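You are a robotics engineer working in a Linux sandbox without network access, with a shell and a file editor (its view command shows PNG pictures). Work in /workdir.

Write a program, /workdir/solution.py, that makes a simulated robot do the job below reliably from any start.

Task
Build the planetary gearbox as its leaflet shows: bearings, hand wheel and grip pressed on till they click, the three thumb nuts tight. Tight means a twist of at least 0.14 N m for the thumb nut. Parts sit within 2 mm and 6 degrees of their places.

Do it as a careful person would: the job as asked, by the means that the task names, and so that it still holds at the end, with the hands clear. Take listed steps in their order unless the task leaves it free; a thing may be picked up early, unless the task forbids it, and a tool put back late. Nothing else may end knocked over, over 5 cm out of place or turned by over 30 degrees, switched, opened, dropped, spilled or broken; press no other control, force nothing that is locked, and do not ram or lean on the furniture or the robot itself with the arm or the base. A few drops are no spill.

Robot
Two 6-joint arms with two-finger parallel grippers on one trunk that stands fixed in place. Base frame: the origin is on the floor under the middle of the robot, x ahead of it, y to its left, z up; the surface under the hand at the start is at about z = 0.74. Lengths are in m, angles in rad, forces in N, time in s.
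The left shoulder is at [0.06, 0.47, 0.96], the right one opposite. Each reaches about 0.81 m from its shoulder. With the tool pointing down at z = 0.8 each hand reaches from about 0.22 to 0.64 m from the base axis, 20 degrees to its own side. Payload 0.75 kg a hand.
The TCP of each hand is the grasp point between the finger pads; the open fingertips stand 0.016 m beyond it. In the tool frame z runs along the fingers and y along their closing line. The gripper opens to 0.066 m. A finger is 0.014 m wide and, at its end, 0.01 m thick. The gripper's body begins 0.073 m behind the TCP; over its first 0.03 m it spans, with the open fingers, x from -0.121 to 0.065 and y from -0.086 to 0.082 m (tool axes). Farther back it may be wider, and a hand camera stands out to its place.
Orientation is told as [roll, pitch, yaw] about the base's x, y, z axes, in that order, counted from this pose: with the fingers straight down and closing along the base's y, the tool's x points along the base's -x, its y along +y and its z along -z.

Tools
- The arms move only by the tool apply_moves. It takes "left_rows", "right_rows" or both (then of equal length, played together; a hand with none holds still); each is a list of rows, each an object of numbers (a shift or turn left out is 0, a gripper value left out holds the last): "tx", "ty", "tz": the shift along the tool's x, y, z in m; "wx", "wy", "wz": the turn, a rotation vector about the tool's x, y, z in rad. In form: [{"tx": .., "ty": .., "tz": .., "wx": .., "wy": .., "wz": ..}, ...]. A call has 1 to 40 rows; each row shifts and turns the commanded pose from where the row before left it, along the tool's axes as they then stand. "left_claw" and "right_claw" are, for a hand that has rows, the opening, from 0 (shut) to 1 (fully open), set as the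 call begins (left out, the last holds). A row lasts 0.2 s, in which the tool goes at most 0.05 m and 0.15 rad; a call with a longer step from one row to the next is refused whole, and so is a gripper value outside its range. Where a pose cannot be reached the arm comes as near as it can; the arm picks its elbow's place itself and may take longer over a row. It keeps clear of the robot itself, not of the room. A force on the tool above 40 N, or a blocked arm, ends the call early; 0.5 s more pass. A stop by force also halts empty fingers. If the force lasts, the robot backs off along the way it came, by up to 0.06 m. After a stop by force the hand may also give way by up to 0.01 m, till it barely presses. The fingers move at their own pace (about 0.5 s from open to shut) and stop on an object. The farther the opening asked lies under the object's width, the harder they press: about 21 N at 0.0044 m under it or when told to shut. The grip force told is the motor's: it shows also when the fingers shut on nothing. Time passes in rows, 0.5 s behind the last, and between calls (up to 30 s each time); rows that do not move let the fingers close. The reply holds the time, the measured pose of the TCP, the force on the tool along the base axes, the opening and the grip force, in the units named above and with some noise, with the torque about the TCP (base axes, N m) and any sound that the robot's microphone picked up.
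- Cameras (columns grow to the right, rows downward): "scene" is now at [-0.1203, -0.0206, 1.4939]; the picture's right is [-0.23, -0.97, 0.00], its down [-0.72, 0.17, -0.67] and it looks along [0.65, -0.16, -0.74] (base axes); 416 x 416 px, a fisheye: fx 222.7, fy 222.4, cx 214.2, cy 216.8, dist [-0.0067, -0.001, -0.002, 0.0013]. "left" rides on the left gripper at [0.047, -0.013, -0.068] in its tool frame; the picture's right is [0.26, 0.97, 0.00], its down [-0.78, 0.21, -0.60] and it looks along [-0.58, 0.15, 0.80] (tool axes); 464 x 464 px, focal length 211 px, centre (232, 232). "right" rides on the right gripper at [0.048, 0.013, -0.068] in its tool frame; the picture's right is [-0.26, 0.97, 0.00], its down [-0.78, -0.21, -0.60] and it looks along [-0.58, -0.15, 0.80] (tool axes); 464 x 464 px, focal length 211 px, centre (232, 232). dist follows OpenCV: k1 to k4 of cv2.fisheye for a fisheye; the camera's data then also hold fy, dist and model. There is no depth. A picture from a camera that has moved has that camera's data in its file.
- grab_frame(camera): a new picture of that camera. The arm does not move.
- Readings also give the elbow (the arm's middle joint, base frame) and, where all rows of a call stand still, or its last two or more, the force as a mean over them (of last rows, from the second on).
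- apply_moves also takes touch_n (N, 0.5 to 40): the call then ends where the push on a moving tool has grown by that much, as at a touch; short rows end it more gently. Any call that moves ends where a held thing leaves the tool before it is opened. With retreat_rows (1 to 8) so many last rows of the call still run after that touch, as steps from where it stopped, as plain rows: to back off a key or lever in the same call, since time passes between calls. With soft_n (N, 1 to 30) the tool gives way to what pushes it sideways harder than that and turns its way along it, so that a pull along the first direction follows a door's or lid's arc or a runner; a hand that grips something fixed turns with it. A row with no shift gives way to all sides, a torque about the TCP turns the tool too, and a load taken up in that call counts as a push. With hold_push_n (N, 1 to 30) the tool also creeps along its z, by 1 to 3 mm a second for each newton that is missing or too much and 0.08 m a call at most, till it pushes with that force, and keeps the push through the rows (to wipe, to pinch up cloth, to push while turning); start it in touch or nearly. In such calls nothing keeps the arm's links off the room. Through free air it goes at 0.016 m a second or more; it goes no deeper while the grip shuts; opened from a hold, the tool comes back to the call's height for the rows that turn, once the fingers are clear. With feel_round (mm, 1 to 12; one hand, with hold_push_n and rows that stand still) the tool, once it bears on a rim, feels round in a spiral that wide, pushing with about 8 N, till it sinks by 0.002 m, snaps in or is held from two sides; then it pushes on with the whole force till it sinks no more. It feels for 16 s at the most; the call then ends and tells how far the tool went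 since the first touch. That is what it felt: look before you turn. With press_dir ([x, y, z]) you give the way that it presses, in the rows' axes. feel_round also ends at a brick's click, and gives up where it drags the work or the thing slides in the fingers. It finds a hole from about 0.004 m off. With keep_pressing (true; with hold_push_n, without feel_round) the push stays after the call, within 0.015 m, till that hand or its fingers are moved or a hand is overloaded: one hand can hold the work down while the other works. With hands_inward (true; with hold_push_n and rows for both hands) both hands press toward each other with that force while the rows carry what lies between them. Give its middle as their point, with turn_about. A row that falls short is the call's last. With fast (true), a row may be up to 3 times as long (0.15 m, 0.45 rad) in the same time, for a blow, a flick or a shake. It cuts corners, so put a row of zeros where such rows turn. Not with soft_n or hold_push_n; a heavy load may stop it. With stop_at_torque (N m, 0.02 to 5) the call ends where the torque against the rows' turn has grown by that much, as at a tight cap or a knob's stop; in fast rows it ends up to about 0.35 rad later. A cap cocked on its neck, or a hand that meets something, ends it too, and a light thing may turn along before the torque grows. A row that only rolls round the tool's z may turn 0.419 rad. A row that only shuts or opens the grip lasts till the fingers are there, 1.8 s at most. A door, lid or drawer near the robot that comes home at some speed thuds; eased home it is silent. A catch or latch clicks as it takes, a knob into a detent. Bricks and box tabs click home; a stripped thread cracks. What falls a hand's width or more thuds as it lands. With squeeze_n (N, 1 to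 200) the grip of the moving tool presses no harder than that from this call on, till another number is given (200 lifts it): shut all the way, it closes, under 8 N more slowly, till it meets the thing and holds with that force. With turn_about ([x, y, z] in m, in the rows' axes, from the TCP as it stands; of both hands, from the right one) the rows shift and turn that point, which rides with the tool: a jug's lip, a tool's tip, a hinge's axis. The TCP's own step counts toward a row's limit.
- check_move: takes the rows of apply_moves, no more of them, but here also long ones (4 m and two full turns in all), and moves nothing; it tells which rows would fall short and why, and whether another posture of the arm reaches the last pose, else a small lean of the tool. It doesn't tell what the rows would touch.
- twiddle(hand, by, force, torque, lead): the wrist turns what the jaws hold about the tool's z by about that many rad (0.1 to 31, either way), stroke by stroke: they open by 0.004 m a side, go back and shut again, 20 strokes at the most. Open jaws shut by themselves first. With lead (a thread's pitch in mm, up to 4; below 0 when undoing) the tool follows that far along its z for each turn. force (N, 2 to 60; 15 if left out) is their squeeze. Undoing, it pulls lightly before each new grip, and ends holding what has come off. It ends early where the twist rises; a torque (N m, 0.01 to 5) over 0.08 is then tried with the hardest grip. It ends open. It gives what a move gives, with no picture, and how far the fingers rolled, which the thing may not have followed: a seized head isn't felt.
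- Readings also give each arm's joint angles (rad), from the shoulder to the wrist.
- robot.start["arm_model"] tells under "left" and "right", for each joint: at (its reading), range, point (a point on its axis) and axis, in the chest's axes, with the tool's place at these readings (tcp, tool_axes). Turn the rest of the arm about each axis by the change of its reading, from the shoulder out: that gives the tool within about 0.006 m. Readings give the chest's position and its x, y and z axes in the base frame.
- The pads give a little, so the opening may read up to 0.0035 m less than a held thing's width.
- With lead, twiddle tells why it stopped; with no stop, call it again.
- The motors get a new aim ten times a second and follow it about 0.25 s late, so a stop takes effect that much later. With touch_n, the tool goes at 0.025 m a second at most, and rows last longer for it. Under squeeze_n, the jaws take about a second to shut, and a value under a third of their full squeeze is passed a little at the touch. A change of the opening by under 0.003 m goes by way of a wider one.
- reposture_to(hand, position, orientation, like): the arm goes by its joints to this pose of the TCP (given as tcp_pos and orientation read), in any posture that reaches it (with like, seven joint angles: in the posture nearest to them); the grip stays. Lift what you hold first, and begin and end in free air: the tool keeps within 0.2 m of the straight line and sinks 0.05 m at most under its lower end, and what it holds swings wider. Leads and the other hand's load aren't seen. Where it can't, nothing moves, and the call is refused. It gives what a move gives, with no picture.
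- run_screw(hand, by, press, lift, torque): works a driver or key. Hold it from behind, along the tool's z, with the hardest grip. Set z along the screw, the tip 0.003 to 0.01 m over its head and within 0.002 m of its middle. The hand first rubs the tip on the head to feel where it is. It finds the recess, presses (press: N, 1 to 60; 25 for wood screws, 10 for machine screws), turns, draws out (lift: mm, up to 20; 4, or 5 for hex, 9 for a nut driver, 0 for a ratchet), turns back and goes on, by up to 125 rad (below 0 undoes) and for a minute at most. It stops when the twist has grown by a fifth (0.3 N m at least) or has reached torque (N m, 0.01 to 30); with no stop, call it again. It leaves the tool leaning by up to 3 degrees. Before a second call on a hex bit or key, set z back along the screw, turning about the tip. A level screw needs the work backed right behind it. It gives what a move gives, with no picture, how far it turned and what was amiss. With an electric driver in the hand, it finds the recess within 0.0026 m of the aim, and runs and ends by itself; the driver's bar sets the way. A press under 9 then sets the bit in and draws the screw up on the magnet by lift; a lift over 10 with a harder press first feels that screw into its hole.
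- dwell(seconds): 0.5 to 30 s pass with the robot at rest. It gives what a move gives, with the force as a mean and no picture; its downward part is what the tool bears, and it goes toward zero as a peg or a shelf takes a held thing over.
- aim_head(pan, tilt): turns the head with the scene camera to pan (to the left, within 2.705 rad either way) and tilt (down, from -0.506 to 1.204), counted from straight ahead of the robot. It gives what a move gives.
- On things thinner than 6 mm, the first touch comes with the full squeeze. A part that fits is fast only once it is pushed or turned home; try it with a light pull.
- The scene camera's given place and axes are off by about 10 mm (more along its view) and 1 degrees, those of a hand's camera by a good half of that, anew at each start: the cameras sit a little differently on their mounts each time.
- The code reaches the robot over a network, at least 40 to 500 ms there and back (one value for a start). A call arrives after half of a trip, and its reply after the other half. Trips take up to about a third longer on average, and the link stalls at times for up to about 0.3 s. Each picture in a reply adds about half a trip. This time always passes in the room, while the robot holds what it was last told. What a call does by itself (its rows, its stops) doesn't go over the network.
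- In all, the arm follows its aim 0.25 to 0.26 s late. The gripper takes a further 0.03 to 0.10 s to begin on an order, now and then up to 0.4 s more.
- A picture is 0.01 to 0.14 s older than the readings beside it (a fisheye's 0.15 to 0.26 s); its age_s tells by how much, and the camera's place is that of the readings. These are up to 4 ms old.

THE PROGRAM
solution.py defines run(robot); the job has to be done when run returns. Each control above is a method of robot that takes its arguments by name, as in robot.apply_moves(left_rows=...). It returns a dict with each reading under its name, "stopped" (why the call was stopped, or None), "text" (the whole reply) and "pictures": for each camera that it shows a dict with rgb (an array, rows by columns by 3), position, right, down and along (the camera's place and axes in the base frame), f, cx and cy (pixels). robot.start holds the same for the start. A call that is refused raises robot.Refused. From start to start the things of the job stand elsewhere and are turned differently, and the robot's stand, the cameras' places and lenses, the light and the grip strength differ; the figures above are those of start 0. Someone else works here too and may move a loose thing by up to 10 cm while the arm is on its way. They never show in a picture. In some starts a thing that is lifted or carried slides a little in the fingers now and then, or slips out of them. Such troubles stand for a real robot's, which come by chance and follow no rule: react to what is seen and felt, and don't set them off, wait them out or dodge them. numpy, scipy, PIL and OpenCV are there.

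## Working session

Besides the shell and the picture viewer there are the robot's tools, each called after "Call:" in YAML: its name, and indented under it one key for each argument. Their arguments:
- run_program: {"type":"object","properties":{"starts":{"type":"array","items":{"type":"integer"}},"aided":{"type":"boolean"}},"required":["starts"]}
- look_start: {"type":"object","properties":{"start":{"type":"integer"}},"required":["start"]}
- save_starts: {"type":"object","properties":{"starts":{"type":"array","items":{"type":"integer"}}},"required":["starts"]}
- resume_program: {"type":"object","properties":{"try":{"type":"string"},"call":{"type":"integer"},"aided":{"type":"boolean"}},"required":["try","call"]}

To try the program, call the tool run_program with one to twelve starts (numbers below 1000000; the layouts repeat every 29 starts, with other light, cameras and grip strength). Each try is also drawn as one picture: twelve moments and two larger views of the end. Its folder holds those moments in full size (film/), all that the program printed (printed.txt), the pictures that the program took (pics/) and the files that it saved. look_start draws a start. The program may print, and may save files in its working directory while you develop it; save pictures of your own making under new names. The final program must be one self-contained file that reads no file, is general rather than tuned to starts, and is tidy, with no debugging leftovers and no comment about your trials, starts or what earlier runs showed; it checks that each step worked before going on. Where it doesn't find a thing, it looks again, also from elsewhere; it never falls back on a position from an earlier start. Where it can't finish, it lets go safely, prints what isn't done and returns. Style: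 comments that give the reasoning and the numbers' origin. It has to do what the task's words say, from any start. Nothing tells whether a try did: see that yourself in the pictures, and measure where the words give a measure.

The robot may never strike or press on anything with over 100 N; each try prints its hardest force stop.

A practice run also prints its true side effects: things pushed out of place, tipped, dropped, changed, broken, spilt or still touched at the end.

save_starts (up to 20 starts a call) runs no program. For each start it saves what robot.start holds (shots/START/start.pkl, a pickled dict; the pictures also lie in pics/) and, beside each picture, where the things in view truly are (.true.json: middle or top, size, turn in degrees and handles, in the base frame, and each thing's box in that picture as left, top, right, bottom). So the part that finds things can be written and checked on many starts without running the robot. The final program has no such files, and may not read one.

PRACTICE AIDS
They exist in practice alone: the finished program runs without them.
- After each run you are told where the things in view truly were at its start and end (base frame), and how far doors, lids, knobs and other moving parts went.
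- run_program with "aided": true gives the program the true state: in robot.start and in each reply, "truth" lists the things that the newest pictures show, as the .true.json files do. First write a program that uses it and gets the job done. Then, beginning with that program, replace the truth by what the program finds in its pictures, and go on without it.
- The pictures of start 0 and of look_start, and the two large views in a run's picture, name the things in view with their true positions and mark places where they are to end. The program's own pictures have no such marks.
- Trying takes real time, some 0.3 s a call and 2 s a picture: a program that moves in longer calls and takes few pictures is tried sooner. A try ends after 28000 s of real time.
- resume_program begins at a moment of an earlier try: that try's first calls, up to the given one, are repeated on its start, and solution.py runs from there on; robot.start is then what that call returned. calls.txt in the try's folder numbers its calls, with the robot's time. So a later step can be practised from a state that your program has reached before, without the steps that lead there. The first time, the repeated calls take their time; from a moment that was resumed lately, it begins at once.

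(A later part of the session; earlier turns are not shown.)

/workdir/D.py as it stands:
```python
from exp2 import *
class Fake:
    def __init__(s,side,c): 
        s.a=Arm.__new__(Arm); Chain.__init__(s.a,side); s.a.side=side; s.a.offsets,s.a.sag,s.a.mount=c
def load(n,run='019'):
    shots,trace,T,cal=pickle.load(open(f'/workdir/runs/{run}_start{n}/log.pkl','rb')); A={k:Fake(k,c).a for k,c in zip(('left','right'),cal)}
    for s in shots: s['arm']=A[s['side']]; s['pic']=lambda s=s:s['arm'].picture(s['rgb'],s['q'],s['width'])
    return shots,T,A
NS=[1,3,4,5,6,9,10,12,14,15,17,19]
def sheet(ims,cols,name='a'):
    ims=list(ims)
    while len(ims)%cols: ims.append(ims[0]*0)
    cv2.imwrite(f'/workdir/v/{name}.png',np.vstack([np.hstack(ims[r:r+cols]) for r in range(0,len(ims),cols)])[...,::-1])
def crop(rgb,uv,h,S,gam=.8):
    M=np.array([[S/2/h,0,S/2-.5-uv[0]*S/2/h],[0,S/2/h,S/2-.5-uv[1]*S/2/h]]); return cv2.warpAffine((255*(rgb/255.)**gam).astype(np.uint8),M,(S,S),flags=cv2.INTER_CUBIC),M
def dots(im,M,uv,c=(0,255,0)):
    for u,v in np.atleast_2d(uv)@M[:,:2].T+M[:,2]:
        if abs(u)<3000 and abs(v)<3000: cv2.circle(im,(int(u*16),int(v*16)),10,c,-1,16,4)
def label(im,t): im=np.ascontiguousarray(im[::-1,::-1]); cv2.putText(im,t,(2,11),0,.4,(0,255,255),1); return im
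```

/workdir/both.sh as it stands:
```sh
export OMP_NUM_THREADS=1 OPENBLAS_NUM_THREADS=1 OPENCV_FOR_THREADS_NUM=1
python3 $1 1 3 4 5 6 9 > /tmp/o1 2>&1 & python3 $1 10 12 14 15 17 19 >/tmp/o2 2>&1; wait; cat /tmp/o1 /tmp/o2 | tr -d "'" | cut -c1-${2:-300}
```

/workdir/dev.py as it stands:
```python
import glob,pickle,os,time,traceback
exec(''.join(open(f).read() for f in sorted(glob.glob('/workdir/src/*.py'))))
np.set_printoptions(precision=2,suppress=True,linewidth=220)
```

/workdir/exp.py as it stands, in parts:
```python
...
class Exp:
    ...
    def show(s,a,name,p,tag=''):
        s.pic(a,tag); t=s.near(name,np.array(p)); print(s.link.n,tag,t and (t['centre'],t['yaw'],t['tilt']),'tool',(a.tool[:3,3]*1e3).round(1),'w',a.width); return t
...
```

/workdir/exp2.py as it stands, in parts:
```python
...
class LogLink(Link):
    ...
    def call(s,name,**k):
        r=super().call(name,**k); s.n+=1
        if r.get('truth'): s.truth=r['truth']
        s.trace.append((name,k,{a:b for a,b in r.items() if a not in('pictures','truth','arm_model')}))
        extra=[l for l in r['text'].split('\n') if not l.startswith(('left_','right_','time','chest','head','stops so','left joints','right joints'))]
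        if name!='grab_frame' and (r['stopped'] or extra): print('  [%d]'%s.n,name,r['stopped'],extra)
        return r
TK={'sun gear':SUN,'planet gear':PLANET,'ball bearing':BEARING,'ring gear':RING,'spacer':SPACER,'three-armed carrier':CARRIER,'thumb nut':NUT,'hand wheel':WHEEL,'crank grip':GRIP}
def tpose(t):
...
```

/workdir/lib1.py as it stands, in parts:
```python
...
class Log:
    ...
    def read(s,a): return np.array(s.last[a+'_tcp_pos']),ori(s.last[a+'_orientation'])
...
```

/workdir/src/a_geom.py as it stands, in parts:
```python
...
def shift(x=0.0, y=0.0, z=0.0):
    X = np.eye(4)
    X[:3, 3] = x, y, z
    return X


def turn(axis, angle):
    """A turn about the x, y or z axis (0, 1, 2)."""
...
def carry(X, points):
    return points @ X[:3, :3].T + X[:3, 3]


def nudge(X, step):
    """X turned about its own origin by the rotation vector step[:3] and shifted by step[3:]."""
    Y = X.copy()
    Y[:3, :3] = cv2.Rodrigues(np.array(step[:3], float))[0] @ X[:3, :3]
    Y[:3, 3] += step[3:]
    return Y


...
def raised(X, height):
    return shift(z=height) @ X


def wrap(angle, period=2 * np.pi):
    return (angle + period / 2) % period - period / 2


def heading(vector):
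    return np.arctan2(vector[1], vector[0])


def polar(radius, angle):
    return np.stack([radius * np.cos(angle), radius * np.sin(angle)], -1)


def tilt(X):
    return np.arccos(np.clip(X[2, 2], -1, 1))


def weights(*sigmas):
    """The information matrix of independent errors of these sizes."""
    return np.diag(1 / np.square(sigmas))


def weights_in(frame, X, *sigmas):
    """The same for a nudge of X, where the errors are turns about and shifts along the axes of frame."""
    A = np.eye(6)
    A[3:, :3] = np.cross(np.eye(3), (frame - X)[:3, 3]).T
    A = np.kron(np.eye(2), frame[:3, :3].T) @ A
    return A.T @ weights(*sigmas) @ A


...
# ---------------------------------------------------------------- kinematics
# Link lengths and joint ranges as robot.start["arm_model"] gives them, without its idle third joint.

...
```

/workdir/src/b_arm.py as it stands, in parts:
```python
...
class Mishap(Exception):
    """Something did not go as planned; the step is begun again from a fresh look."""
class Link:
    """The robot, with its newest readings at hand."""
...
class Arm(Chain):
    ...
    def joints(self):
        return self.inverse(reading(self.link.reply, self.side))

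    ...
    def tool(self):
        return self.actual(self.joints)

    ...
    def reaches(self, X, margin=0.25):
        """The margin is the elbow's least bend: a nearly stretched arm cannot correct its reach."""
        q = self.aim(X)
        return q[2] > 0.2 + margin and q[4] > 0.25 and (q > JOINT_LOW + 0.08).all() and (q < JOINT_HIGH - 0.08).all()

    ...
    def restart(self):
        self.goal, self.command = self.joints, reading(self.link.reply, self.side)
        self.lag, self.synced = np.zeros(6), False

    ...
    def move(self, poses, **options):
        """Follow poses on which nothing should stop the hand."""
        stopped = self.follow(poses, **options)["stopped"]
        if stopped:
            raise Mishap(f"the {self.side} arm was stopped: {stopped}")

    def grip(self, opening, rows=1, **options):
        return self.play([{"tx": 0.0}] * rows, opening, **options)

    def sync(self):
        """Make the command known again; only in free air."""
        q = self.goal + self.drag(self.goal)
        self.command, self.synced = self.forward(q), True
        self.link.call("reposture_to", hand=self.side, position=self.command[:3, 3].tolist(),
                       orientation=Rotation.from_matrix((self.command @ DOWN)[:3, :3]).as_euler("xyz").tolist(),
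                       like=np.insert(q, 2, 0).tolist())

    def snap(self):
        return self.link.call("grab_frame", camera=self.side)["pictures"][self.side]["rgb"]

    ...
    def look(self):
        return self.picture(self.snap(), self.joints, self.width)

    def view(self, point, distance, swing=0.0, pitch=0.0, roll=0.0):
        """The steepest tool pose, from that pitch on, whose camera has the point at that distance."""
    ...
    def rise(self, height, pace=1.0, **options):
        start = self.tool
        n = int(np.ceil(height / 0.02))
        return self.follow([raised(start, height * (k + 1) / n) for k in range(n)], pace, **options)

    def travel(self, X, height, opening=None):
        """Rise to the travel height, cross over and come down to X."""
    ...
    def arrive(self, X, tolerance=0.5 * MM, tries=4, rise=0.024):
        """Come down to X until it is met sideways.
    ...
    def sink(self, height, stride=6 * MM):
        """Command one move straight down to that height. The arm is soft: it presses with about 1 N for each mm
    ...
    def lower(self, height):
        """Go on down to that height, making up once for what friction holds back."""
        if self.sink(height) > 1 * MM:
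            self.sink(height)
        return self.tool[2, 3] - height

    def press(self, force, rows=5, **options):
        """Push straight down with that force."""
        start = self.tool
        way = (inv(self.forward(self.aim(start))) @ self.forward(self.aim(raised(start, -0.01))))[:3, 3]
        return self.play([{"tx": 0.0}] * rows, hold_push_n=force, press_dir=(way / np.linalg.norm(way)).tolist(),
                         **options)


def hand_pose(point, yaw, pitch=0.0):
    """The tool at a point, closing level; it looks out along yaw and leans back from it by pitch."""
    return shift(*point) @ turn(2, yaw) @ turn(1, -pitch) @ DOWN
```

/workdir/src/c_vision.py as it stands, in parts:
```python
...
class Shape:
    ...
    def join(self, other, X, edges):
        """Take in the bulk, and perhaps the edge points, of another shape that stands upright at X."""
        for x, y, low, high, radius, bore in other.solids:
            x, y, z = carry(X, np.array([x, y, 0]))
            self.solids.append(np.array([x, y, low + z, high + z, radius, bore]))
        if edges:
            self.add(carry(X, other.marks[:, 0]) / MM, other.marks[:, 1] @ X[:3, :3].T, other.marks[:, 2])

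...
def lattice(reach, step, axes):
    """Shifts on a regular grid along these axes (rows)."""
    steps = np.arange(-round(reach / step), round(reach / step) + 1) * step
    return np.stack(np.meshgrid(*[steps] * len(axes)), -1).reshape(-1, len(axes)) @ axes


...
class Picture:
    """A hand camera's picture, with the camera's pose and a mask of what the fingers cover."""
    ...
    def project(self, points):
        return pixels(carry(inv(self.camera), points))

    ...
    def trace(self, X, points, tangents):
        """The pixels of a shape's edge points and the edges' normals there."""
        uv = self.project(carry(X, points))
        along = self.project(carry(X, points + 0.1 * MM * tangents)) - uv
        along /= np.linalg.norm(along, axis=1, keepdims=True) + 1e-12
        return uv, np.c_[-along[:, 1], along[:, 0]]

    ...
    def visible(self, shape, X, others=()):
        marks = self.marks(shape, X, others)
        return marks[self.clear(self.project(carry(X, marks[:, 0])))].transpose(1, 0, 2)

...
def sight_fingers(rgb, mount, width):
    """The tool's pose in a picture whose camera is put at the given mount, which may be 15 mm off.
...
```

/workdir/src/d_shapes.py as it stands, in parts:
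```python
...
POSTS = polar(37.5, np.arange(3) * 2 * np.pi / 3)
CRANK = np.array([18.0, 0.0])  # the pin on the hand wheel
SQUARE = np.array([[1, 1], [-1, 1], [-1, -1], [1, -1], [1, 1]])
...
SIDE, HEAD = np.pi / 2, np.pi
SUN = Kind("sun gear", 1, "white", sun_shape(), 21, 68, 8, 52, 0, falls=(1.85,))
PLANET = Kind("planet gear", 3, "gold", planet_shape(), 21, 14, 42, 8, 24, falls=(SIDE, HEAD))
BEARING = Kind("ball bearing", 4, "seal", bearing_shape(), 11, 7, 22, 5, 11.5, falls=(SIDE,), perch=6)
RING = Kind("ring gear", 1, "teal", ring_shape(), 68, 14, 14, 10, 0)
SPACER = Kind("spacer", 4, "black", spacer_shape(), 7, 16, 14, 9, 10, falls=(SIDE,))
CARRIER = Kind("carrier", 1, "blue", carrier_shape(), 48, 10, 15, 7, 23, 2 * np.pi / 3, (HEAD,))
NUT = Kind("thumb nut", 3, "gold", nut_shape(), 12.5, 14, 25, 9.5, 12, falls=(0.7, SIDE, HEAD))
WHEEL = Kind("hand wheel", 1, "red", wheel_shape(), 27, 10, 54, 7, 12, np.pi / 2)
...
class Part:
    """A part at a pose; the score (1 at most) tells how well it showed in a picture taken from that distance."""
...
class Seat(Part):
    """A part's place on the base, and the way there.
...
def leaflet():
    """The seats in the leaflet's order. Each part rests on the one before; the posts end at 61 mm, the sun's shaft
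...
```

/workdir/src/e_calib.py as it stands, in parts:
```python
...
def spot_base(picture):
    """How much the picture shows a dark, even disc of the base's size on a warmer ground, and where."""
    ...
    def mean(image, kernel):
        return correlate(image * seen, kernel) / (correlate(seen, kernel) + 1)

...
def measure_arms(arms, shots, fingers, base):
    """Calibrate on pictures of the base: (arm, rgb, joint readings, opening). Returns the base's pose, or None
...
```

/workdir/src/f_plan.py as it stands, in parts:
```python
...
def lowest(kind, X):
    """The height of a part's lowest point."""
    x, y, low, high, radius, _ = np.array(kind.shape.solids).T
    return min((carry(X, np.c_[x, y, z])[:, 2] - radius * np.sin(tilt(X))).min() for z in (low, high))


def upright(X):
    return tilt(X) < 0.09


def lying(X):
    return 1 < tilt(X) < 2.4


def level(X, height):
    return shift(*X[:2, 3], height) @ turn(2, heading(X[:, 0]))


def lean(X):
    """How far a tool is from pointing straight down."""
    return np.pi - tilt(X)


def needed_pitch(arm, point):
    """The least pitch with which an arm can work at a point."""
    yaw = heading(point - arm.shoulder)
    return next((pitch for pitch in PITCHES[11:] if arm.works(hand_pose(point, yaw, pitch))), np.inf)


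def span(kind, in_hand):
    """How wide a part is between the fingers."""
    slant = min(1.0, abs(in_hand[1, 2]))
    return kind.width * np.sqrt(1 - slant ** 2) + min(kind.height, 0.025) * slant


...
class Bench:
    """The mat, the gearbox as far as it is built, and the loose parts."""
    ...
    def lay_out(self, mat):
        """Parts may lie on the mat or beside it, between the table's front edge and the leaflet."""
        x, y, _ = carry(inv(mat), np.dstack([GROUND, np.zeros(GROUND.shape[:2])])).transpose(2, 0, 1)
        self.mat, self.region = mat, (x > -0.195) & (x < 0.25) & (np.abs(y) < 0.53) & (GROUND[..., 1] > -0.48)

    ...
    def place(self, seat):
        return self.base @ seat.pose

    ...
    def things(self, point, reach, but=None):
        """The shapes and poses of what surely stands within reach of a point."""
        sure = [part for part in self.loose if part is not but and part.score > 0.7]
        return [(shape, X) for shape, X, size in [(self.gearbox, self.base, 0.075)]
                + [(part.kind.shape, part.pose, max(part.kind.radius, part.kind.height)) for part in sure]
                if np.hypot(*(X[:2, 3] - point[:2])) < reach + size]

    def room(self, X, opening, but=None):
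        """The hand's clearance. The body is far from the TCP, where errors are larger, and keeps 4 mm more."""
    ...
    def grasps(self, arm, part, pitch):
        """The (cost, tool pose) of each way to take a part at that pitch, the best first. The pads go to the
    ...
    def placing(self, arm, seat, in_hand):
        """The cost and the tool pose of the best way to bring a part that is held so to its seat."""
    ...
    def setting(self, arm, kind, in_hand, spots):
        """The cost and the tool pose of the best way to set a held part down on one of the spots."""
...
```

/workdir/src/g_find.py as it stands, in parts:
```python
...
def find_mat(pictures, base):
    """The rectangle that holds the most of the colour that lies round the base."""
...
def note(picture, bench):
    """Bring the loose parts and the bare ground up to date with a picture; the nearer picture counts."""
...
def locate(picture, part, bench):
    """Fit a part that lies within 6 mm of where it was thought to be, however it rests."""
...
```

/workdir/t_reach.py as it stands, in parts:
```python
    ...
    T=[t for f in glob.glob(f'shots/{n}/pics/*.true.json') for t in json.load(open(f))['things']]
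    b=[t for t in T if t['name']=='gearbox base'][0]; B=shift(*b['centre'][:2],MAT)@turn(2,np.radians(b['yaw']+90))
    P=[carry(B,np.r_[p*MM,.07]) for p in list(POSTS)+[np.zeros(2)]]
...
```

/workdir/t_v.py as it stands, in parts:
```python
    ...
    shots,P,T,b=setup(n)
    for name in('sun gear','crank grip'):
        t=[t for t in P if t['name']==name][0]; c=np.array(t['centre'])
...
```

```bash
cd /workdir && cat > src/h_job.py <<'EOF'


# ---------------------------------------------------------------- the job

TRAVEL = 0.90  # what hangs from the hand at this height clears the gearbox
HOVER = 8 * MM
TIGHT = 0.2  # N m: the 0.14 that the task asks for, and a margin for the joints' friction in the reading


class GiveUp(Exception):
    """The job cannot go on."""


class Job:
    def __init__(self, robot):
        self.link, self.bench = Link(robot), Bench()
        self.arms = [Arm(self.link, side) for side in ("left", "right")]
        self.arm = self.held = None  # the arm at work, and its part with the pose in the tool's frame

    # ------------------------------------------------------------ looking round

    def park(self, arm):
        """Out to the arm's own side, clear of the other arm and of the mat."""
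        point = np.array([0.32, -0.44 * arm.sense, 1.0])
        arm.travel(hand_pose(point, heading(point - arm.shoulder), 0.3), 0.95, FULL_OPENING)

    def use(self, arm):
        if self.arm not in (None, arm):
            self.park(self.arm)
        self.arm = arm

    def tour(self, arm, poses):
        """A shot (arm, picture, joint readings, opening) from each pose."""
        self.use(arm)
        arm.travel(poses[0], TRAVEL, FULL_OPENING)
        shots = []
        for X in poses:
            arm.move([X, X])
            shots.append((arm, arm.snap(), arm.joints, arm.width))
        return shots

    def overview(self, arm, lap):
        """Shots of an arm's half of the table; later laps look from nearer and from other sides."""
        ys = {"left": (0.44, 0.18), "right": (-0.34, -0.08)}[arm.side]
        aims = [(0.35, ys[0]), (0.55, ys[0]), (0.55, ys[1]), (0.35, ys[1])]
        if lap:
            ys = np.linspace(ys[0], 0.05, 4)
            aims = [(x, y) for x, way in ((0.31, 1), (0.46, -1), (0.61, 1)) for y in ys[::way]]
        swing = (0, 0.5, -0.5)[lap % 3]
        return self.tour(arm, [arm.view(np.r_[aim, MAT], 0.24 if lap else 0.28, swing) for aim in aims])

    def search(self, lap):
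        self.bench.mirages = []
        for arm in sorted(self.arms, key=lambda arm: arm is not self.arm):
            for _, *shot in self.overview(arm, lap):
                note(arm.picture(*shot), self.bench)

    def take_bearings(self):
        """Measure the cameras' mounts and the joints' errors, and find the base, the mat and the parts."""
        bench, mounts = self.bench, [arm.mount for arm in self.arms]
        self.park(self.arms[1])
        for lap in range(3):
            overview, fingers = [], []
            for arm, mount in zip(self.arms, mounts):
                shots = self.overview(arm, lap)
                fit = sight_fingers(np.mean([rgb for _, rgb, *_ in shots], 0), mount, arm.width)
                arm.offsets, arm.sag, arm.mount = np.zeros(6), np.zeros(2), inv(fit.pose) @ mount
                overview, fingers = overview + shots, fingers + [(mount, fit)]
            base = shift(*max((spot_base(arm.picture(*shot)) for arm, *shot in overview), key=lambda spot: spot[0])[1], MAT)
            shots = []
            for arm in self.arms[::-1]:  # views that differ in every joint: distance, swing, pitch and roll
                views = [arm.view(base[:3, 3] + UP * 0.02, *view) for view in (
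                    (0.2, 0, 0, -1.1), (0.17, -0.5, 0.3, -0.5), (0.24, 0, 0.5, 0), (0.17, 0, 0, 0),
                    (0.22, 0.5, 0.3, 0.5), (0.18, 0, 0, 1.1), (0.26, 0.3, 0.15, -0.3), (0.2, -0.3, 0.1, 0.6))]
                shots += self.tour(arm, [raised(X, max(0.0, 0.86 - X[2, 3])) for X in views])
            bench.base = measure_arms(self.arms, shots, fingers, base)
            if bench.base is not None:
                bench.lay_out(find_mat([[arm.picture(*shot) for by, *shot in overview + shots[::3] if by is arm]
                                        for arm in self.arms], bench.base))
                for arm, *shot in shots[2::4] + overview:
                    note(arm.picture(*shot), bench)
                return
        raise GiveUp("the base was not found")

    def viewpoint(self, arm, point, swing=0.0):
        X = arm.view(point, 0.17, swing)
        while self.bench.room(X, FULL_OPENING) < 12 * MM:
            X = raised(X, 0.01)
        return X

    def find(self, seat):
        """A loose part for a seat, as a close picture has just shown it."""
        bench, kind = self.bench, seat.kind
        for lap in range(1, 4):
            for _ in range(8):
                parts = [part for part in bench.loose if part.kind is kind]
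                if not parts:
                    break
                fitter = self.fitter(seat)
                part = max(parts, key=lambda part: min(part.score, 0.7) - 0.1 * tilt(part.pose)
                           - 0.3 * np.linalg.norm(part.middle - fitter.shoulder))
                arm = fitter if needed_pitch(fitter, part.middle) < 0.5 else min(
                    self.arms, key=lambda arm: np.linalg.norm(part.middle - arm.shoulder))
                self.use(arm)
                arm.travel(self.viewpoint(arm, part.middle, (0, 0.4, -0.4)[lap - 1]), TRAVEL, FULL_OPENING)
                picture, aim = arm.look(), part.middle
                note(picture, bench)
                near = [part for part in bench.loose if part.kind is kind and np.linalg.norm(part.middle - aim) < 0.03]
                for part in sorted(near, key=lambda part: np.linalg.norm(part.middle - aim)):
                    fit = locate(picture, part, bench)
                    if fit.share > 0.5 and fit.share + part.score > 1:
                        part.pose, part.score = fit.pose, 1.0
                        return part
                    bench.loose.remove(part)
                    bench.mirages.append(part)
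            if lap < 3:
                self.search(lap)
        raise GiveUp(f"no {kind.name} was found")

    def fitter(self, seat):
        """The arm that has to lean the least at a seat."""
        return min(self.arms, key=lambda arm: needed_pitch(arm, carry(self.bench.place(seat), UP * 0.02)))

    def see_held(self, picture):
        """Find how the part sits in the fingers. The pads fix it across, but it may slide and pivot on them."""
        arm, kind = self.arm, self.held.kind
        if not -5 * MM < arm.width - span(kind, self.held.pose) < 4 * MM:
            raise Mishap(f"the fingers' opening does not fit the {kind.name}")
        pad, guess = arm.tool @ shift(*PAD), arm.tool @ self.held.pose
        trust = weights_in(pad, guess, 0.015, 0.04, 0.02 if kind is CARRIER else 0.1, 2 * MM, 0.4 * MM, 2 * MM)
        pivots = [pad @ turn(1, angle) @ inv(pad) @ guess for angle in np.arange(-4, 5) * 0.08]
        slides = picture.search(kind.shape, pivots, lattice(6 * MM, 1 * MM, pad[:3, ::2].T), 3)
        fit = max([picture.fit(kind.shape, guess, trust, (4, 3, 2, 2))]
                  + [picture.fit(kind.shape, X, trust, (3, 2, 2)) for X in slides],
                  key=lambda fit: fit.support * (1 - 0.2 * min(1, np.linalg.norm(gap(fit.pose, guess)[:3]) / 0.2)))
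        if fit.share < 0.3:
            raise Mishap(f"the {kind.name} does not show between the fingers")
        self.held.pose = inv(arm.tool) @ fit.pose
        return fit

    def see_base(self, picture):
        """Follow the base. The pose is kept as this arm sees it here, with what error its calibration has left."""
        bench, start = self.bench, level(self.bench.base, MAT)
        others = [(self.held.kind.shape, self.arm.tool @ self.held.pose)] if self.held else []
        trust = weights(0.002, 0.002, 0.03, 3 * MM, 3 * MM, 0.4 * MM)
        fit = picture.fit(bench.gearbox, start, trust, (8, 6, 4, 3, 2, 2), others)
        for reach, spin in ((0.015, 0.3), (0.11, 1.05)):  # it has been dragged, or moved by someone
            if fit.share < 0.45:
                for X in picture.search(bench.gearbox, [start], lattice(reach, reach / 30, LEVEL), 2, others):
                    spun = [X @ turn(2, angle) for angle in np.arange(-spin, spin, 0.03)]
                    X, = picture.search(bench.gearbox, spun, lattice(3 * MM, 1.5 * MM, LEVEL), 1, others)
                    fit = max(fit, picture.fit(bench.gearbox, X, trust, (4, 3, 2, 2), others), key=lambda fit: fit.support)
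        if fit.share < 0.35:
            raise Mishap("the base does not show where it was")
        bench.base = level(fit.pose, fit.pose[2, 3])
        return fit

    def observe(self):
        picture = self.arm.look()
        if self.held:
            self.see_held(picture)
        self.see_base(picture)
        return picture

    # ------------------------------------------------------------ taking and setting down

    def plan(self, part, seat):
        """The arm and the tool pose to take a part with: straight for its seat if that can be done, else for
        setting it down upright within the reach of the arm that works at the seat."""
        bench, kind, best = self.bench, part.kind, (np.inf, None, None)
        spots, settings = bench.spots(kind, self.fitter(seat)), {}
        for pitch in sorted(PITCHES[11:15].tolist() + PITCHES[1::2].tolist(), key=abs):
            if best[0] < 0.5 * abs(pitch) + 0.2:
                break
            for arm in self.arms:
                for cost, X in bench.grasps(arm, part, pitch)[:2 if upright(part.pose) and not kind.period else 6]:
                    in_hand, cost = inv(X) @ part.pose, cost + 0.1 * (arm is not self.arm)
                    if cost < best[0]:
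                        then = bench.placing(arm, seat, righted(kind, in_hand))[0]
                        if then == np.inf and cost + 1 < best[0]:
                            key = arm, *np.round(in_hand[:3, 2], 1)
                            if key not in settings:
                                settings[key] = 1 + bench.setting(arm, kind, in_hand, spots)[0]
                            then = settings[key]
                        if cost + then < best[0]:
                            best = cost + then, arm, X
        if best[0] == np.inf:
            bench.loose.remove(part)
            bench.mirages.append(part)
            raise Mishap(f"no hand can get at this {kind.name}")
        return best[1:]

    def grasp(self, arm, part, X, see):
        """Take a part with the tool at X, which follows the part as closer pictures correct its pose."""
        kind = part.kind
        handle = carry(inv(part.pose) @ X, PAD)
        self.use(arm)
        arm.travel(raised(X, 0.046), TRAVEL, span(kind, inv(X) @ part.pose) + SLACK)
        for attempt in range(4):
            before = part.pose
            see(arm.look(), part)
            X = follow_part(part, before, handle) @ X
            if attempt and np.hypot(*(X - arm.tool)[:2, 3]) < 1.5 * MM:
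                break
            arm.arrive(raised(X, 0.022), 1 * MM, 2)
        self.bench.spurned.append(X)
        if arm.lower(X[2, 3]) > 4 * MM:
            raise Mishap(f"the fingers did not get down beside the {kind.name}")
        arm.grip(0, 3)
        # The pads draw the part into their middle and set it square.
        in_hand = inv(arm.tool) @ part.pose
        square = np.arctan2(in_hand[1, 2], in_hand[2, 2] + 1e-9) if abs(in_hand[2, 2]) > 0.7 else 0
        x, _, z = carry(in_hand, handle)
        in_hand = shift(x, 0, z) @ turn(0, wrap(square, np.pi)) @ shift(*-carry(in_hand, handle)) @ in_hand
        self.held = Part(kind, in_hand)
        self.bench.loose.remove(part)
        if arm.rise(0.04)["stopped"]:
            raise Mishap(f"the {kind.name} did not come up")
        self.see_held(arm.look())
        self.held.pose = righted(kind, self.held.pose)
        self.bench.spurned.pop()

    def see_loose(self, picture, part):
        kind, sway = part.kind, 0.01 if upright(part.pose) else 0.05
        others = self.bench.things(part.middle, 0.06, part)
        trust = weights(sway, sway, 0.05, 4 * MM, 4 * MM, 1.5 * MM + kind.perch / 2)
        fit = max((picture.fit(kind.shape, X, trust, (4, 3, 2, 2), others, part.pose)
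                   for X in picture.search(kind.shape, [part.pose], lattice(10 * MM, 0.7 * MM, LEVEL), 3, others)),
                  key=lambda fit: fit.support)
        if fit.share < 0.4:
            raise Mishap(f"the {kind.name} is no longer where it was")
        part.pose = fit.pose

    def let_go(self):
        """Open the fingers well clear of the part, and lift them off it."""
        self.arm.grip(self.arm.width + SLACK + 1.5 * MM, 3)
        self.held = None
        self.arm.rise(0.04)

    def set_down(self, seat):
        arm, held = self.arm, self.held
        X = self.bench.setting(arm, held.kind, held.pose, self.bench.spots(held.kind, self.fitter(seat)))[1]
        if X is None:
            raise GiveUp(f"there is no place to set the {held.kind.name} down")
        arm.travel(raised(X, 0.03), TRAVEL)
        self.see_held(arm.look())
        arm.lower(arm.tool[2, 3] - lowest(held.kind, arm.tool @ held.pose) + MAT + 0.5 * MM)
        self.bench.loose.append(Part(held.kind, arm.tool @ held.pose, 1.0, 1.0))
        self.let_go()

    def fetch(self, seat):
        """Get a part into a hand that can take it to its seat; returns the tool's pose there."""
        for _ in range(5):
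            part = self.find(seat)
            arm, X = self.plan(part, seat)
            self.grasp(arm, part, X, self.see_loose)
            cost, X = self.bench.placing(arm, seat, self.held.pose)
            if cost < np.inf:
                return X
            self.set_down(seat)
        raise Mishap(f"the {seat.kind.name} could not be brought into a hold that suits its seat")

    # ------------------------------------------------------------ fitting

    def aligned(self, seat, X, twist=0.0):
        """The tool pose near X at which the held part is in its seat. A tilt under 2 degrees is within both the
        picture's error and the play on a post, and is left alone."""
        have, want = X @ self.held.pose, self.bench.place(seat)
        slant = np.cross(have[:3, 2], UP)
        spin = wrap(heading(want[:, 0]) - heading(have[:, 0]), seat.kind.period) if seat.kind.period else twist
        turned = nudge(have, np.r_[slant * (np.linalg.norm(slant) > 0.035) + UP * spin, want[:3, 3] - have[:3, 3]])
        return turned @ inv(self.held.pose)

    def offset(self, seat):
        """Where the held part is, counted from its seat."""
        return (self.arm.tool @ self.held.pose - self.bench.place(seat))[:3, 3]

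    def line_up(self, seat, X):
        """Hover over the seat until the picture shows the part above it. The way down drifts outward by some
        0.6 mm, so the hand starts a little inward."""
        inward = np.r_[polar(0.4 * MM, heading(self.arm.shoulder - X[:3, 3])), 0]
        for _ in range(4):
            self.arm.arrive(shift(*inward) @ raised(X, seat.entry + HOVER))
            self.observe()
            X = self.aligned(seat, X)
            if not self.arm.reaches(X, 0.1) or lean(X) > seat.steepest + 0.1:
                raise Mishap(f"the {seat.kind.name} has turned in the fingers")
            if np.hypot(*(self.offset(seat) - inward)[:2]) < 0.7 * MM and np.linalg.norm(gap(X, self.arm.tool)[:3]) < 0.04:
                break
        return X

    def passes(self, seat, height, pin):
        """Take the held part through a gate at that height: it has passed if it follows the hand 3.5 of 6 mm down.
        If it does not, feel for the pin, or push till the roofs on the teeth turn the gears into mesh."""
        arm = self.arm
        arm.sink(arm.tool[2, 3] - self.offset(seat)[2] + height - 6 * MM, 3 * MM)
        for last in (False, True):
            self.observe()
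            offset = self.offset(seat)
            if np.hypot(*offset[:2]) > 5 * MM or tilt(arm.tool @ self.held.pose) > 0.2:
                return False
            if offset[2] < height - 3.5 * MM or last:
                return offset[2] < height - 3.5 * MM
            if pin:
                arm.press(8, 3, feel_round=3)
                arm.restart()
            else:
                arm.press(4, 8)

    def mount(self, seat, X):
        """Bring the held part onto its pin and let it go there."""
        arm, pose = self.arm, seat.pose
        arm.travel(raised(X, seat.entry + HOVER + 0.024), max(TRAVEL, X[2, 3] + seat.entry + 0.02))
        self.observe()
        for attempt in range(5):
            seat.pose = pose @ turn(2, seat.twist * (0, 1, -1, 2, -2)[attempt] * bool(seat.kind.period))
            X = self.line_up(seat, self.aligned(seat, X, seat.twist * bool(attempt)))
            if seat.kind is NUT:
                return self.start_nut(seat)
            if all(self.passes(seat, *gate) for gate in seat.gates):
                arm.sink(arm.tool[2, 3] - self.offset(seat)[2] + seat.release)
                return self.let_go()
            arm.rise(seat.entry + 0.02 - self.offset(seat)[2])
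            arm.sync()
            self.observe()
        raise Mishap(f"the {seat.kind.name} would not go on")

    def inspect(self, seat):
        """The part that sits on a seat's pin, seen slantwise from where the hand is; None if none shows."""
        bench, kind, picture = self.bench, seat.kind, self.observe()
        others, X = [(bench.gearbox, bench.base)], bench.place(seat)
        heights = np.arange(-2 * MM, seat.entry + 4 * MM, 0.5 * MM)
        trust = weights(0.03, 0.03, 0.05, 0.5 * MM, 0.5 * MM, 3 * MM)
        fit = max((picture.fit(kind.shape, Y, trust, (3, 2, 2), others)
                   for Y in picture.search(kind.shape, [raised(X, 1 * MM)], np.outer(heights, UP), 4, others)),
                  key=lambda fit: fit.support)
        there = fit.share > 0.45 and np.hypot(*(fit.pose - X)[:2, 3]) < 2.5 * MM
        return Part(kind, fit.pose) if there else None

    def stance(self, part, point, pad, opening, steepest=0.5):
        """The arm and tool pose that bring a pad point to a point on the gearbox, clear of all else."""
        self.bench.loose.append(part)
        ways = [(self.bench.cost(arm, raised(X, 6 * MM), opening) + 0.3 * (arm is not self.arm)
                 + 0.02 * np.linalg.norm(gap(X, arm.tool)[:3]), arm, X)
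                for arm in self.arms for pitch in np.arange(0, steepest, 0.05) for yaw in YAWS[::2]
                for X in [hand_pose(point, yaw, pitch) @ shift(*-pad(pitch))]
                if pitch < needed_pitch(arm, point) + 0.12]
        self.bench.loose.remove(part)
        cost, arm, X = min(ways, key=lambda way: way[0])
        if cost == np.inf:
            raise Mishap(f"no hand can get at the {part.kind.name}")
        return arm, X

    def tamp(self, seat, part, force):
        """Press a part home with the fingertips, which straddle its pin."""
        kind = part.kind
        top = carry(part.pose, UP * kind.height)
        if kind is RING:  # on the side that stands highest
            top = max(carry(part.pose, np.c_[polar(0.063, YAWS), np.full(36, kind.height)]), key=lambda point: point[2])
        arm, X = self.stance(part, top, lambda pitch: np.array([4 + 8 * pitch, 0, 16]) * MM, kind.straddle)
        wide = kind.straddle + 10 * MM * (kind.straddle > 0)
        self.use(arm)
        arm.travel(raised(X, 0.03 + max(0.0, MAT + 0.065 - top[2])), MAT + 0.1, wide)
        before = self.bench.base
        self.observe()
        X = shift(*(self.bench.place(seat) - before @ seat.pose)[:3, 3]) @ X
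        arm.arrive(raised(X, 8 * MM), 0.7 * MM, 3, 0.02)
        arm.grip(kind.straddle, 2)
        arm.sink(X[2, 3] + 2 * MM)
        arm.press(force, 10)
        arm.grip(wide, 1)
        arm.rise(0.05)
        arm.sync()

    def stand_back(self, seat):
        """Go where the camera has a seat at 30 degrees from the vertical, so that heights show."""
        arm, point = self.arm, carry(self.bench.place(seat), UP * seat.kind.height)
        away = heading(carry(arm.tool @ arm.mount, np.zeros(3)) - carry(arm.tool, PAD))
        X = shift(*polar(0.03, away)) @ raised(arm.tool, max(0.0, point[2] + 0.06 - arm.tool[2, 3]))
        while self.bench.room(X, FULL_OPENING) < 12 * MM:
            X = raised(X, 0.01)
        arm.move([raised(arm.tool, X[2, 3] - arm.tool[2, 3])])
        arm.move([X], opening=FULL_OPENING)

    def finish(self, seat, clicks):
        """See to it that a part on its pin is home: low enough, and clicked if it should. False if it is not on."""
        for force in (10, 16, 22, None):
            self.stand_back(seat)
            part = self.inspect(seat)
            if part is None:
                return False
            low = (part.pose - self.bench.place(seat))[2, 3] < 3 * MM and tilt(part.pose) < 0.08
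            if seat.kind is NUT:
                return self.tighten(seat, part)
            if low and (self.link.clicks > clicks or not seat.click):
                return True
            if force:
                self.tamp(seat, part, force if seat.click else force / 2)
        raise Mishap(f"the {seat.kind.name} does not go home")

    def start_nut(self, seat):
        arm = self.arm
        arm.sink(arm.tool[2, 3] - self.offset(seat)[2] + seat.entry - 3 * MM, 3 * MM)
        for k in range(5):
            reply = arm.act("twiddle", hand=arm.side, by=(3, 12, 20, 20, 20)[k], force=15, lead=1.25, torque=0.06)
            self.held = None
            self.probe("twiddle", reply)
            if reply["stopped"] or "rise" in reply["text"]:
                break
        reply = arm.act("twiddle", hand=arm.side, by=3, force=15, lead=1.25, torque=TIGHT)
        self.probe("tight", reply)
        arm.grip(NUT.width + SLACK, 2)
        arm.rise(0.04)
        arm.sync()

    def tighten(self, seat, part):
        return True

    def see_square(self, seat):
        """Turn the wheel's seat as the square on the sun's shaft stands."""
        bench, picture = self.bench, self.observe()
        poses = [bench.base @ shift(z=12 * MM) @ turn(2, spin) for spin in YAWS[:18] / 2]
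        trust = weights(0.005, 0.005, 0.2, 0.4 * MM, 0.4 * MM, 0.4 * MM)
        fit = max((picture.fit(SHAFT_END, X, trust, (2, 2)) for X in picture.search(
            SHAFT_END, poses, lattice(1 * MM, 0.5 * MM, LEVEL), 3)), key=lambda fit: fit.support)
        seat.pose = shift(*seat.pose[:3, 3]) @ turn(2, heading((inv(bench.base) @ fit.pose)[:, 0]))

    def recover(self, seat):
        """Get the hand free and empty."""
        arm = self.arm
        arm.restart()
        if self.held and arm.width > 0.5 * min(self.held.kind.width, self.held.kind.height):
            arm.rise(0.05)
            arm.sync()
            try:
                return self.set_down(seat)
            except Mishap as mishap:
                print(mishap)
        self.let_go()
        arm.sync()

    def build(self, seat):
        clicks, started = self.link.clicks, False
        for _ in range(8):
            try:
                if started and self.finish(seat, clicks):
                    return self.bench.add(seat)
                if seat.kind is WHEEL:
                    self.see_square(seat)
                if seat.kind is GRIP:
                    seat.pose = shift(*carry(self.bench.fitted[-1].pose, np.r_[CRANK, 10] * MM))
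                X = self.fetch(seat)
                started = True
                self.mount(seat, X)
            except Mishap as mishap:
                print(mishap)
                self.recover(seat)
        raise GiveUp(f"the {seat.kind.name} could not be fitted")


def righted(kind, in_hand):
    """A spacer or a bearing is the same either way up: count it from the end that points along the fingers."""
    if kind in (SPACER, BEARING) and in_hand[2, 2] > 0:
        return in_hand @ shift(z=kind.height) @ turn(0, np.pi)
    return in_hand


def follow_part(part, before, handle):
    """The level motion of a part's handle since it was thought to be at that pose."""
    a, b = (carry(X, handle) for X in (before, part.pose))
    axis = 0 if part.kind is CARRIER else 2
    turned = wrap(heading(part.pose[:, axis]) - heading(before[:, axis])) if axis == 0 or lying(before) else 0
    return shift(*b) @ turn(2, turned) @ shift(*-a)


def run(robot):
    job, seats = Job(robot), leaflet()
    try:
        job.take_bearings()
        for seat in seats:
            job.build(seat)
    except (GiveUp, Mishap, robot.Refused) as trouble:
        print(f"Stopped: {trouble}. Not fitted:", ", ".join(seat.kind.name for seat in seats[len(job.bench.fitted):]))
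    job.park(job.arm)
EOF
```

```text
(no output)
```

```bash
cd /workdir && ls runs/019_start1 runs/019_start1/pics | head -30; ls runs/019_start1/pics | wc -l; head -12 runs/019_start1/calls.txt | cut -c1-200; df -h /workdir | tail -1; du -sh runs; ls runs/017_start0/pics | wc -l; grep -c grab_frame runs/017_start0/calls.txt
```

```text
runs/019_start1:
calls.txt
film
film.png
log.pkl
out.txt
pics
printed.txt
solution.py

runs/019_start1/pics:
000_left.json
000_left.png
000_right.json
000_right.png
000_scene.json
000_scene.png
005_left.json
005_left.png
007_left.json
007_left.png
009_left.json
009_left.png
012_left.json
012_left.png
014_left.json
014_left.png
017_left.json
017_left.png
019_left.json
86
1 2.6 s apply_moves
2 3.4 s reposture_to
3 5.9 s apply_moves
4 6.0 s grab_frame
5 7.8 s apply_moves
6 7.8 s grab_frame
7 9.9 s apply_moves
8 9.9 s grab_frame
9 11.8 s apply_moves
10 11.8 s grab_frame
11 14.2 s apply_moves
12 14.3 s grab_frame
/dev/vda        252G  3.3G   78G   4% /
1.5G	runs
194
94
```

```bash
cd /workdir && python3 - <<'EOF'
s=open('src/h_job.py').read()
a=s.index('    def stand_back'); b=s.index('    def finish')
s=s[:a]+'''    def stand_back(self, seat):
        """Go where the camera has a seat at 30 degrees from the vertical, so that heights show."""
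        point = carry(self.bench.place(seat), UP * seat.kind.height)
        self.use(self.arm if needed_pitch(self.arm, point) < 0.55 else self.fitter(seat))
        self.arm.travel(self.viewpoint(self.arm, point, 0.14, 0, 0.35), TRAVEL, FULL_OPENING)

'''+s[b:]
s=s.replace('''    def viewpoint(self, arm, point, swing=0.0):
        X = arm.view(point, 0.17, swing)''','''    def viewpoint(self, arm, *view):
        X = arm.view(*view)''').replace("self.viewpoint(arm, part.middle, (0,","self.viewpoint(arm, part.middle, 0.17, (0,")
s=s.replace('''                    self.see_square(seat)''','''                    self.stand_back(seat)
                    self.see_square(seat)''')
s=s.replace('''        seat.pose = shift(*seat.pose[:3, 3]) @ turn(2, heading((inv(bench.base) @ fit.pose)[:, 0]))
''','''        seat.pose = shift(*seat.pose[:3, 3]) @ turn(2, heading((inv(bench.base) @ fit.pose)[:, 0]))
        return fit
''').replace("        part.pose = fit.pose\n\n    def let_go","        part.pose = fit.pose\n        return fit\n\n    def let_go")
open('src/h_job.py','w').write(s)
EOF
cat > harness.py <<'EOF'
"""Development wrapper: runs src/*.py with a log (out.txt) and the fits drawn later by ovl.py (fits.pkl)."""
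import os
os.environ['OMP_NUM_THREADS']='1'
from dev import *
import dev,sys
cv2.setNumThreads(1)
TK={'sun gear':SUN,'planet gear':PLANET,'ball bearing':BEARING,'ring gear':RING,'spacer':SPACER,'three-armed carrier':CARRIER,'thumb nut':NUT,'hand wheel':WHEEL,'crank grip':GRIP}
mm=lambda v:(np.asarray(v)*1e3).round(1)
class S: n=0; t=0; truth=None; fits=[]; job=None; pic=None; depth=0; trace=[]; tn=0
def log(*a): print('%4d %6.1f'%(S.n,S.t),' '*S.depth,*a)
_call=Link.call
def call(s,name,**k):
    r=_call(s,name,**k); S.n+=1; S.t=r.get('time',S.t)
    if r.get('truth'): S.truth=r['truth']; S.tn=S.n
    S.trace.append((name,{a:b for a,b in k.items() if 'rows' not in a},{a:b for a,b in r.items() if a not in('pictures','truth','arm_model','text')}))
    if name=='grab_frame': S.pic=(S.n,k['camera'])
    extra=[l for l in r['text'].split('\n') if not l.startswith(('left_','right_','time','chest','head ','stops so','left joints','right joints'))]
    if name!='grab_frame' and (r['stopped'] or extra): log('!',name,r['stopped'],str(extra)[:330])
    return r
Link.call=call
def true(kind,p):
    if not S.truth or S.tn!=S.n: return ''
    t=min([t for t in S.truth if TK.get(t['name']) is kind],key=lambda t:np.linalg.norm(np.array(t['centre'])-p),default=None)
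    if t is None: return ''
    b=[u for u in S.truth if u['name']=='gearbox base']
    rel=np.subtract(t['centre'],b[0]['centre']) if b else [9,9,9]
    return 'T(%s r%.0f foot%.0f yaw%d tilt%d)'%(t['centre'][:2],np.hypot(*rel[:2])*1e3,(t['centre'][2]-t['size'][2]/2-MAT)*1e3,t['yaw'],t['tilt'])
def keep(tag,picture,name,fit): S.fits.append((S.pic,tag,picture.camera,name,fit.pose,fit.share))
def wrapm(name,after=None,before=None,owner=None):
    owner=owner or Job; f=getattr(owner,name)
    def g(*a,**k):
        if before: log(name,before(*a,**k)); S.depth+=1
        c=time.process_time()
        try: r=f(*a,**k)
        finally:
            if before: S.depth-=1
        if after:
            m=after(r,*a,**k); c=time.process_time()-c
            if m is not None: log(name,'->',m,'cpu%.1f'%c if c>1.5 else '')
        return r
    setattr(owner,name,g)
deg=lambda x:round(float(np.degrees(x)),1)
_fit=Picture.fit
def fit(p,*a,**k):
    r=_fit(p,*a,**k); S.last.append((p,r)); return r
S.last=[]; Picture.fit=fit
def best(tag,name):
    p,f=max(S.last,key=lambda x:x[1].support); keep(tag,p,name,f); S.last=[]; return f
def a_held(f,j,p): keep('held',p,j.held.kind.name,f); S.last=[]; X=j.arm.tool@j.held.pose; return '%s tilt%.1f sh%.2f w%.1f %s'%(mm(j.held.pose[:3,3]),deg(tilt(X)),f.share,j.arm.width*1e3,true(j.held.kind,X[:3,3]))
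def a_base(f,j,p):
    keep('base',p,'base',f); S.last=[]; d=gap(j.bench.base,getattr(S,'B',j.bench.base)); S.B=j.bench.base
    return '%s %.1f sh%.2f'%(mm(d[3:]),deg(d[2]),f.share) if f.share<.55 or np.linalg.norm(d[3:])>.002 or abs(d[2])>.03 else None
def a_loose(f,j,p,part): keep('loose',p,part.kind.name,f); S.last=[]; return '%s tilt%.0f sh%.2f'%(mm(f.pose[:3,3]),deg(tilt(f.pose)),f.share)
def a_locate(f,p,part,b): keep('locate',p,part.kind.name,f); S.last=[]; return '%s tilt%.0f sh%.2f sc%.2f %s'%(mm(f.pose[:3,3]),deg(tilt(f.pose)),f.share,part.score,true(part.kind,part.middle))
def a_inspect(r,j,seat):
    f=best('inspect',seat.kind.name); return '%s %s tilt%.1f sh%.2f %s'%(r is not None,mm((f.pose-j.bench.place(seat))[:3,3]),deg(tilt(f.pose)),f.share,true(seat.kind,f.pose[:3,3]))
def a_square(f,j,seat): keep('square',S.last[-1][0],'square',f); S.last=[]; return '%.1f sh%.2f %s'%(deg(wrap(heading(f.pose[:,0]),np.pi/2)),f.share,true(SUN,f.pose[:3,3]))
wrapm('see_held',a_held); wrapm('see_base',a_base); wrapm('see_loose',a_loose); wrapm('locate',a_locate,owner=dev); wrapm('inspect',a_inspect); wrapm('see_square',a_square)
wrapm('build',None,lambda j,s:'=========== %s  cpu %.0f'%(s.kind.name,time.process_time()))
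wrapm('plan',lambda r,j,p,s:'%s lean%.2f z%.1f'%(r[0].side,lean(r[1]),(r[1][2,3]-MAT)*1e3))
wrapm('line_up',lambda r,j,s,X:'%s lean%.2f'%(mm(j.offset(s)),lean(r)))
wrapm('passes',lambda r,j,s,h,p:'%s gate%.0f %s'%(r,h*1e3,mm(j.offset(s))))
for m in('set_down','recover','search'): wrapm(m,None,lambda *a:'')
wrapm('tamp',None,lambda j,s,p,f:'%d N'%f)
wrapm('take_bearings',lambda r,j:'base %s %.0f, %d loose: %s'%(mm(j.bench.base[:2,3]),deg(heading(j.bench.base[:,0])),len(j.bench.loose),' '.join('%s%.0f'%(p.kind.name[-4:],p.score*10) for p in j.bench.loose)))
def probe(j,tag,r):
    a=j.arm; a.look(); log(tag,'z%.1f'%((a.tool[2,3]-MAT)*1e3),'q5 %.2f'%a.joints[5],'w%.1f'%(a.width*1e3),true(NUT,a.tool[:3,3]),[(t['centre'][:2],t['yaw']) for t in S.truth or [] if t['name']=='gearbox base'])
Job.probe=probe
_init=Job.__init__
def init(j,robot): S.job=j; _init(j,robot)
Job.__init__=init
def main(robot,seats=None):
    sys.stdout=open('out.txt','w',buffering=1)
    if seats: dev.leaflet=seats
    try: dev.run(robot)
    except Exception: print(traceback.format_exc()[-1500:])
    log('end cpu %.0f'%time.process_time()); pickle.dump((S.fits,S.trace),open('fits.pkl','wb')); sys.stdout=sys.__stdout__
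EOF
cat > ovl.py <<'EOF'
"""ovl.py RUN_startN [tag|call ...]: draw logged fits on the run's pictures"""
from D import *
d=sys.argv[1]; fits,trace=pickle.load(open(f'runs/{d}/fits.pkl','rb')); SH={k.name:k for k in KINDS}; ims=[]; S=int(os.environ.get('S',230))
for (n,side),tag,cam,name,X,share in fits:
    if not(any(a==tag or a==str(n) and tag!='base' or a=='b%d'%n and tag=='base' or a==tag+':'+name.split()[-1] for a in sys.argv[2:])): continue
    f=[f for k in(n+1,n) for f in glob.glob(f'runs/{d}/pics/%03d_{side}.png'%k)][0]; rgb=cv2.imread(f)[...,::-1]; p=Picture(rgb,cam,np.zeros((SIZE,SIZE),np.uint8))
    shape=BASE if name=='base' else SHAFT_END if name=='square' else SH[name].shape; uv=p.project(carry(X,p.visible(shape,X)[0]))
    c=(uv.max(0)+uv.min(0))/2; h=min(232,max(20,np.ptp(uv,axis=0).max()*float(os.environ.get('Z',.8)))); im,M=crop(rgb,c,h,S); im2=im.copy(); dots(im2,M,uv)
    ims+=[label(im,'%d %s'%(n,tag)),label(im2,'%.2f'%share)][int(os.environ.get('ONE',0)):]
sheet(ims[:48],min(8,len(ims)))
EOF
cat > solution.py <<'EOF'
import sys; sys.path.insert(0,'/workdir')
from harness import *
N=int(os.getcwd().split('start')[-1])
full=leaflet
def short():
    L=full(); by=lambda k:[s for s in L if s.kind is k]
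    if N in(1,10,14,15,19,6): return by(SUN)+by(NUT)[:2]+by(WHEEL)+by(GRIP)
    return by(SUN)+[Seat(SPACER,p,12,[61],[],0,15,False) for p in POSTS]+[Seat(SPACER,(0,0),26,[80],[],0,40,False)]
def run(robot): main(robot,short)
EOF
cat > mock3.py <<'EOF'
"""dry run: replays pictures? no - only checks that the start of the program runs on a mock"""
EOF
python3 mock2.py 4; tail -20 /tmp/m_start4/out.txt
```

```text
mock ok 364.1999999999924
 242  323.0  ! apply_moves None ['']
 244  329.2  ! apply_moves None ['']
 245  329.7  ! reposture_to None ['']
 246  330.6  ! apply_moves None ['']
 247  333.9  ! apply_moves None ['']
 248  334.4  ! reposture_to None ['']
 249  335.5  ! apply_moves None ['']
 250  336.6  ! apply_moves None ['']
 252  340.0  ! apply_moves None ['']
 254  342.2  ! apply_moves None ['']
 256  344.4  ! apply_moves None ['']
 258  346.4  ! apply_moves None ['']
 260  349.8  ! apply_moves None ['']
 262  354.0  ! apply_moves None ['']
 264  358.0  ! apply_moves None ['']
Stopped: the base was not found. Not fitted: sun gear, spacer, spacer, spacer, spacer
 266  362.8  ! apply_moves None ['']
 267  363.3  ! reposture_to None ['']
 268  364.2  ! apply_moves None ['']
 268  364.2  end cpu 26
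```

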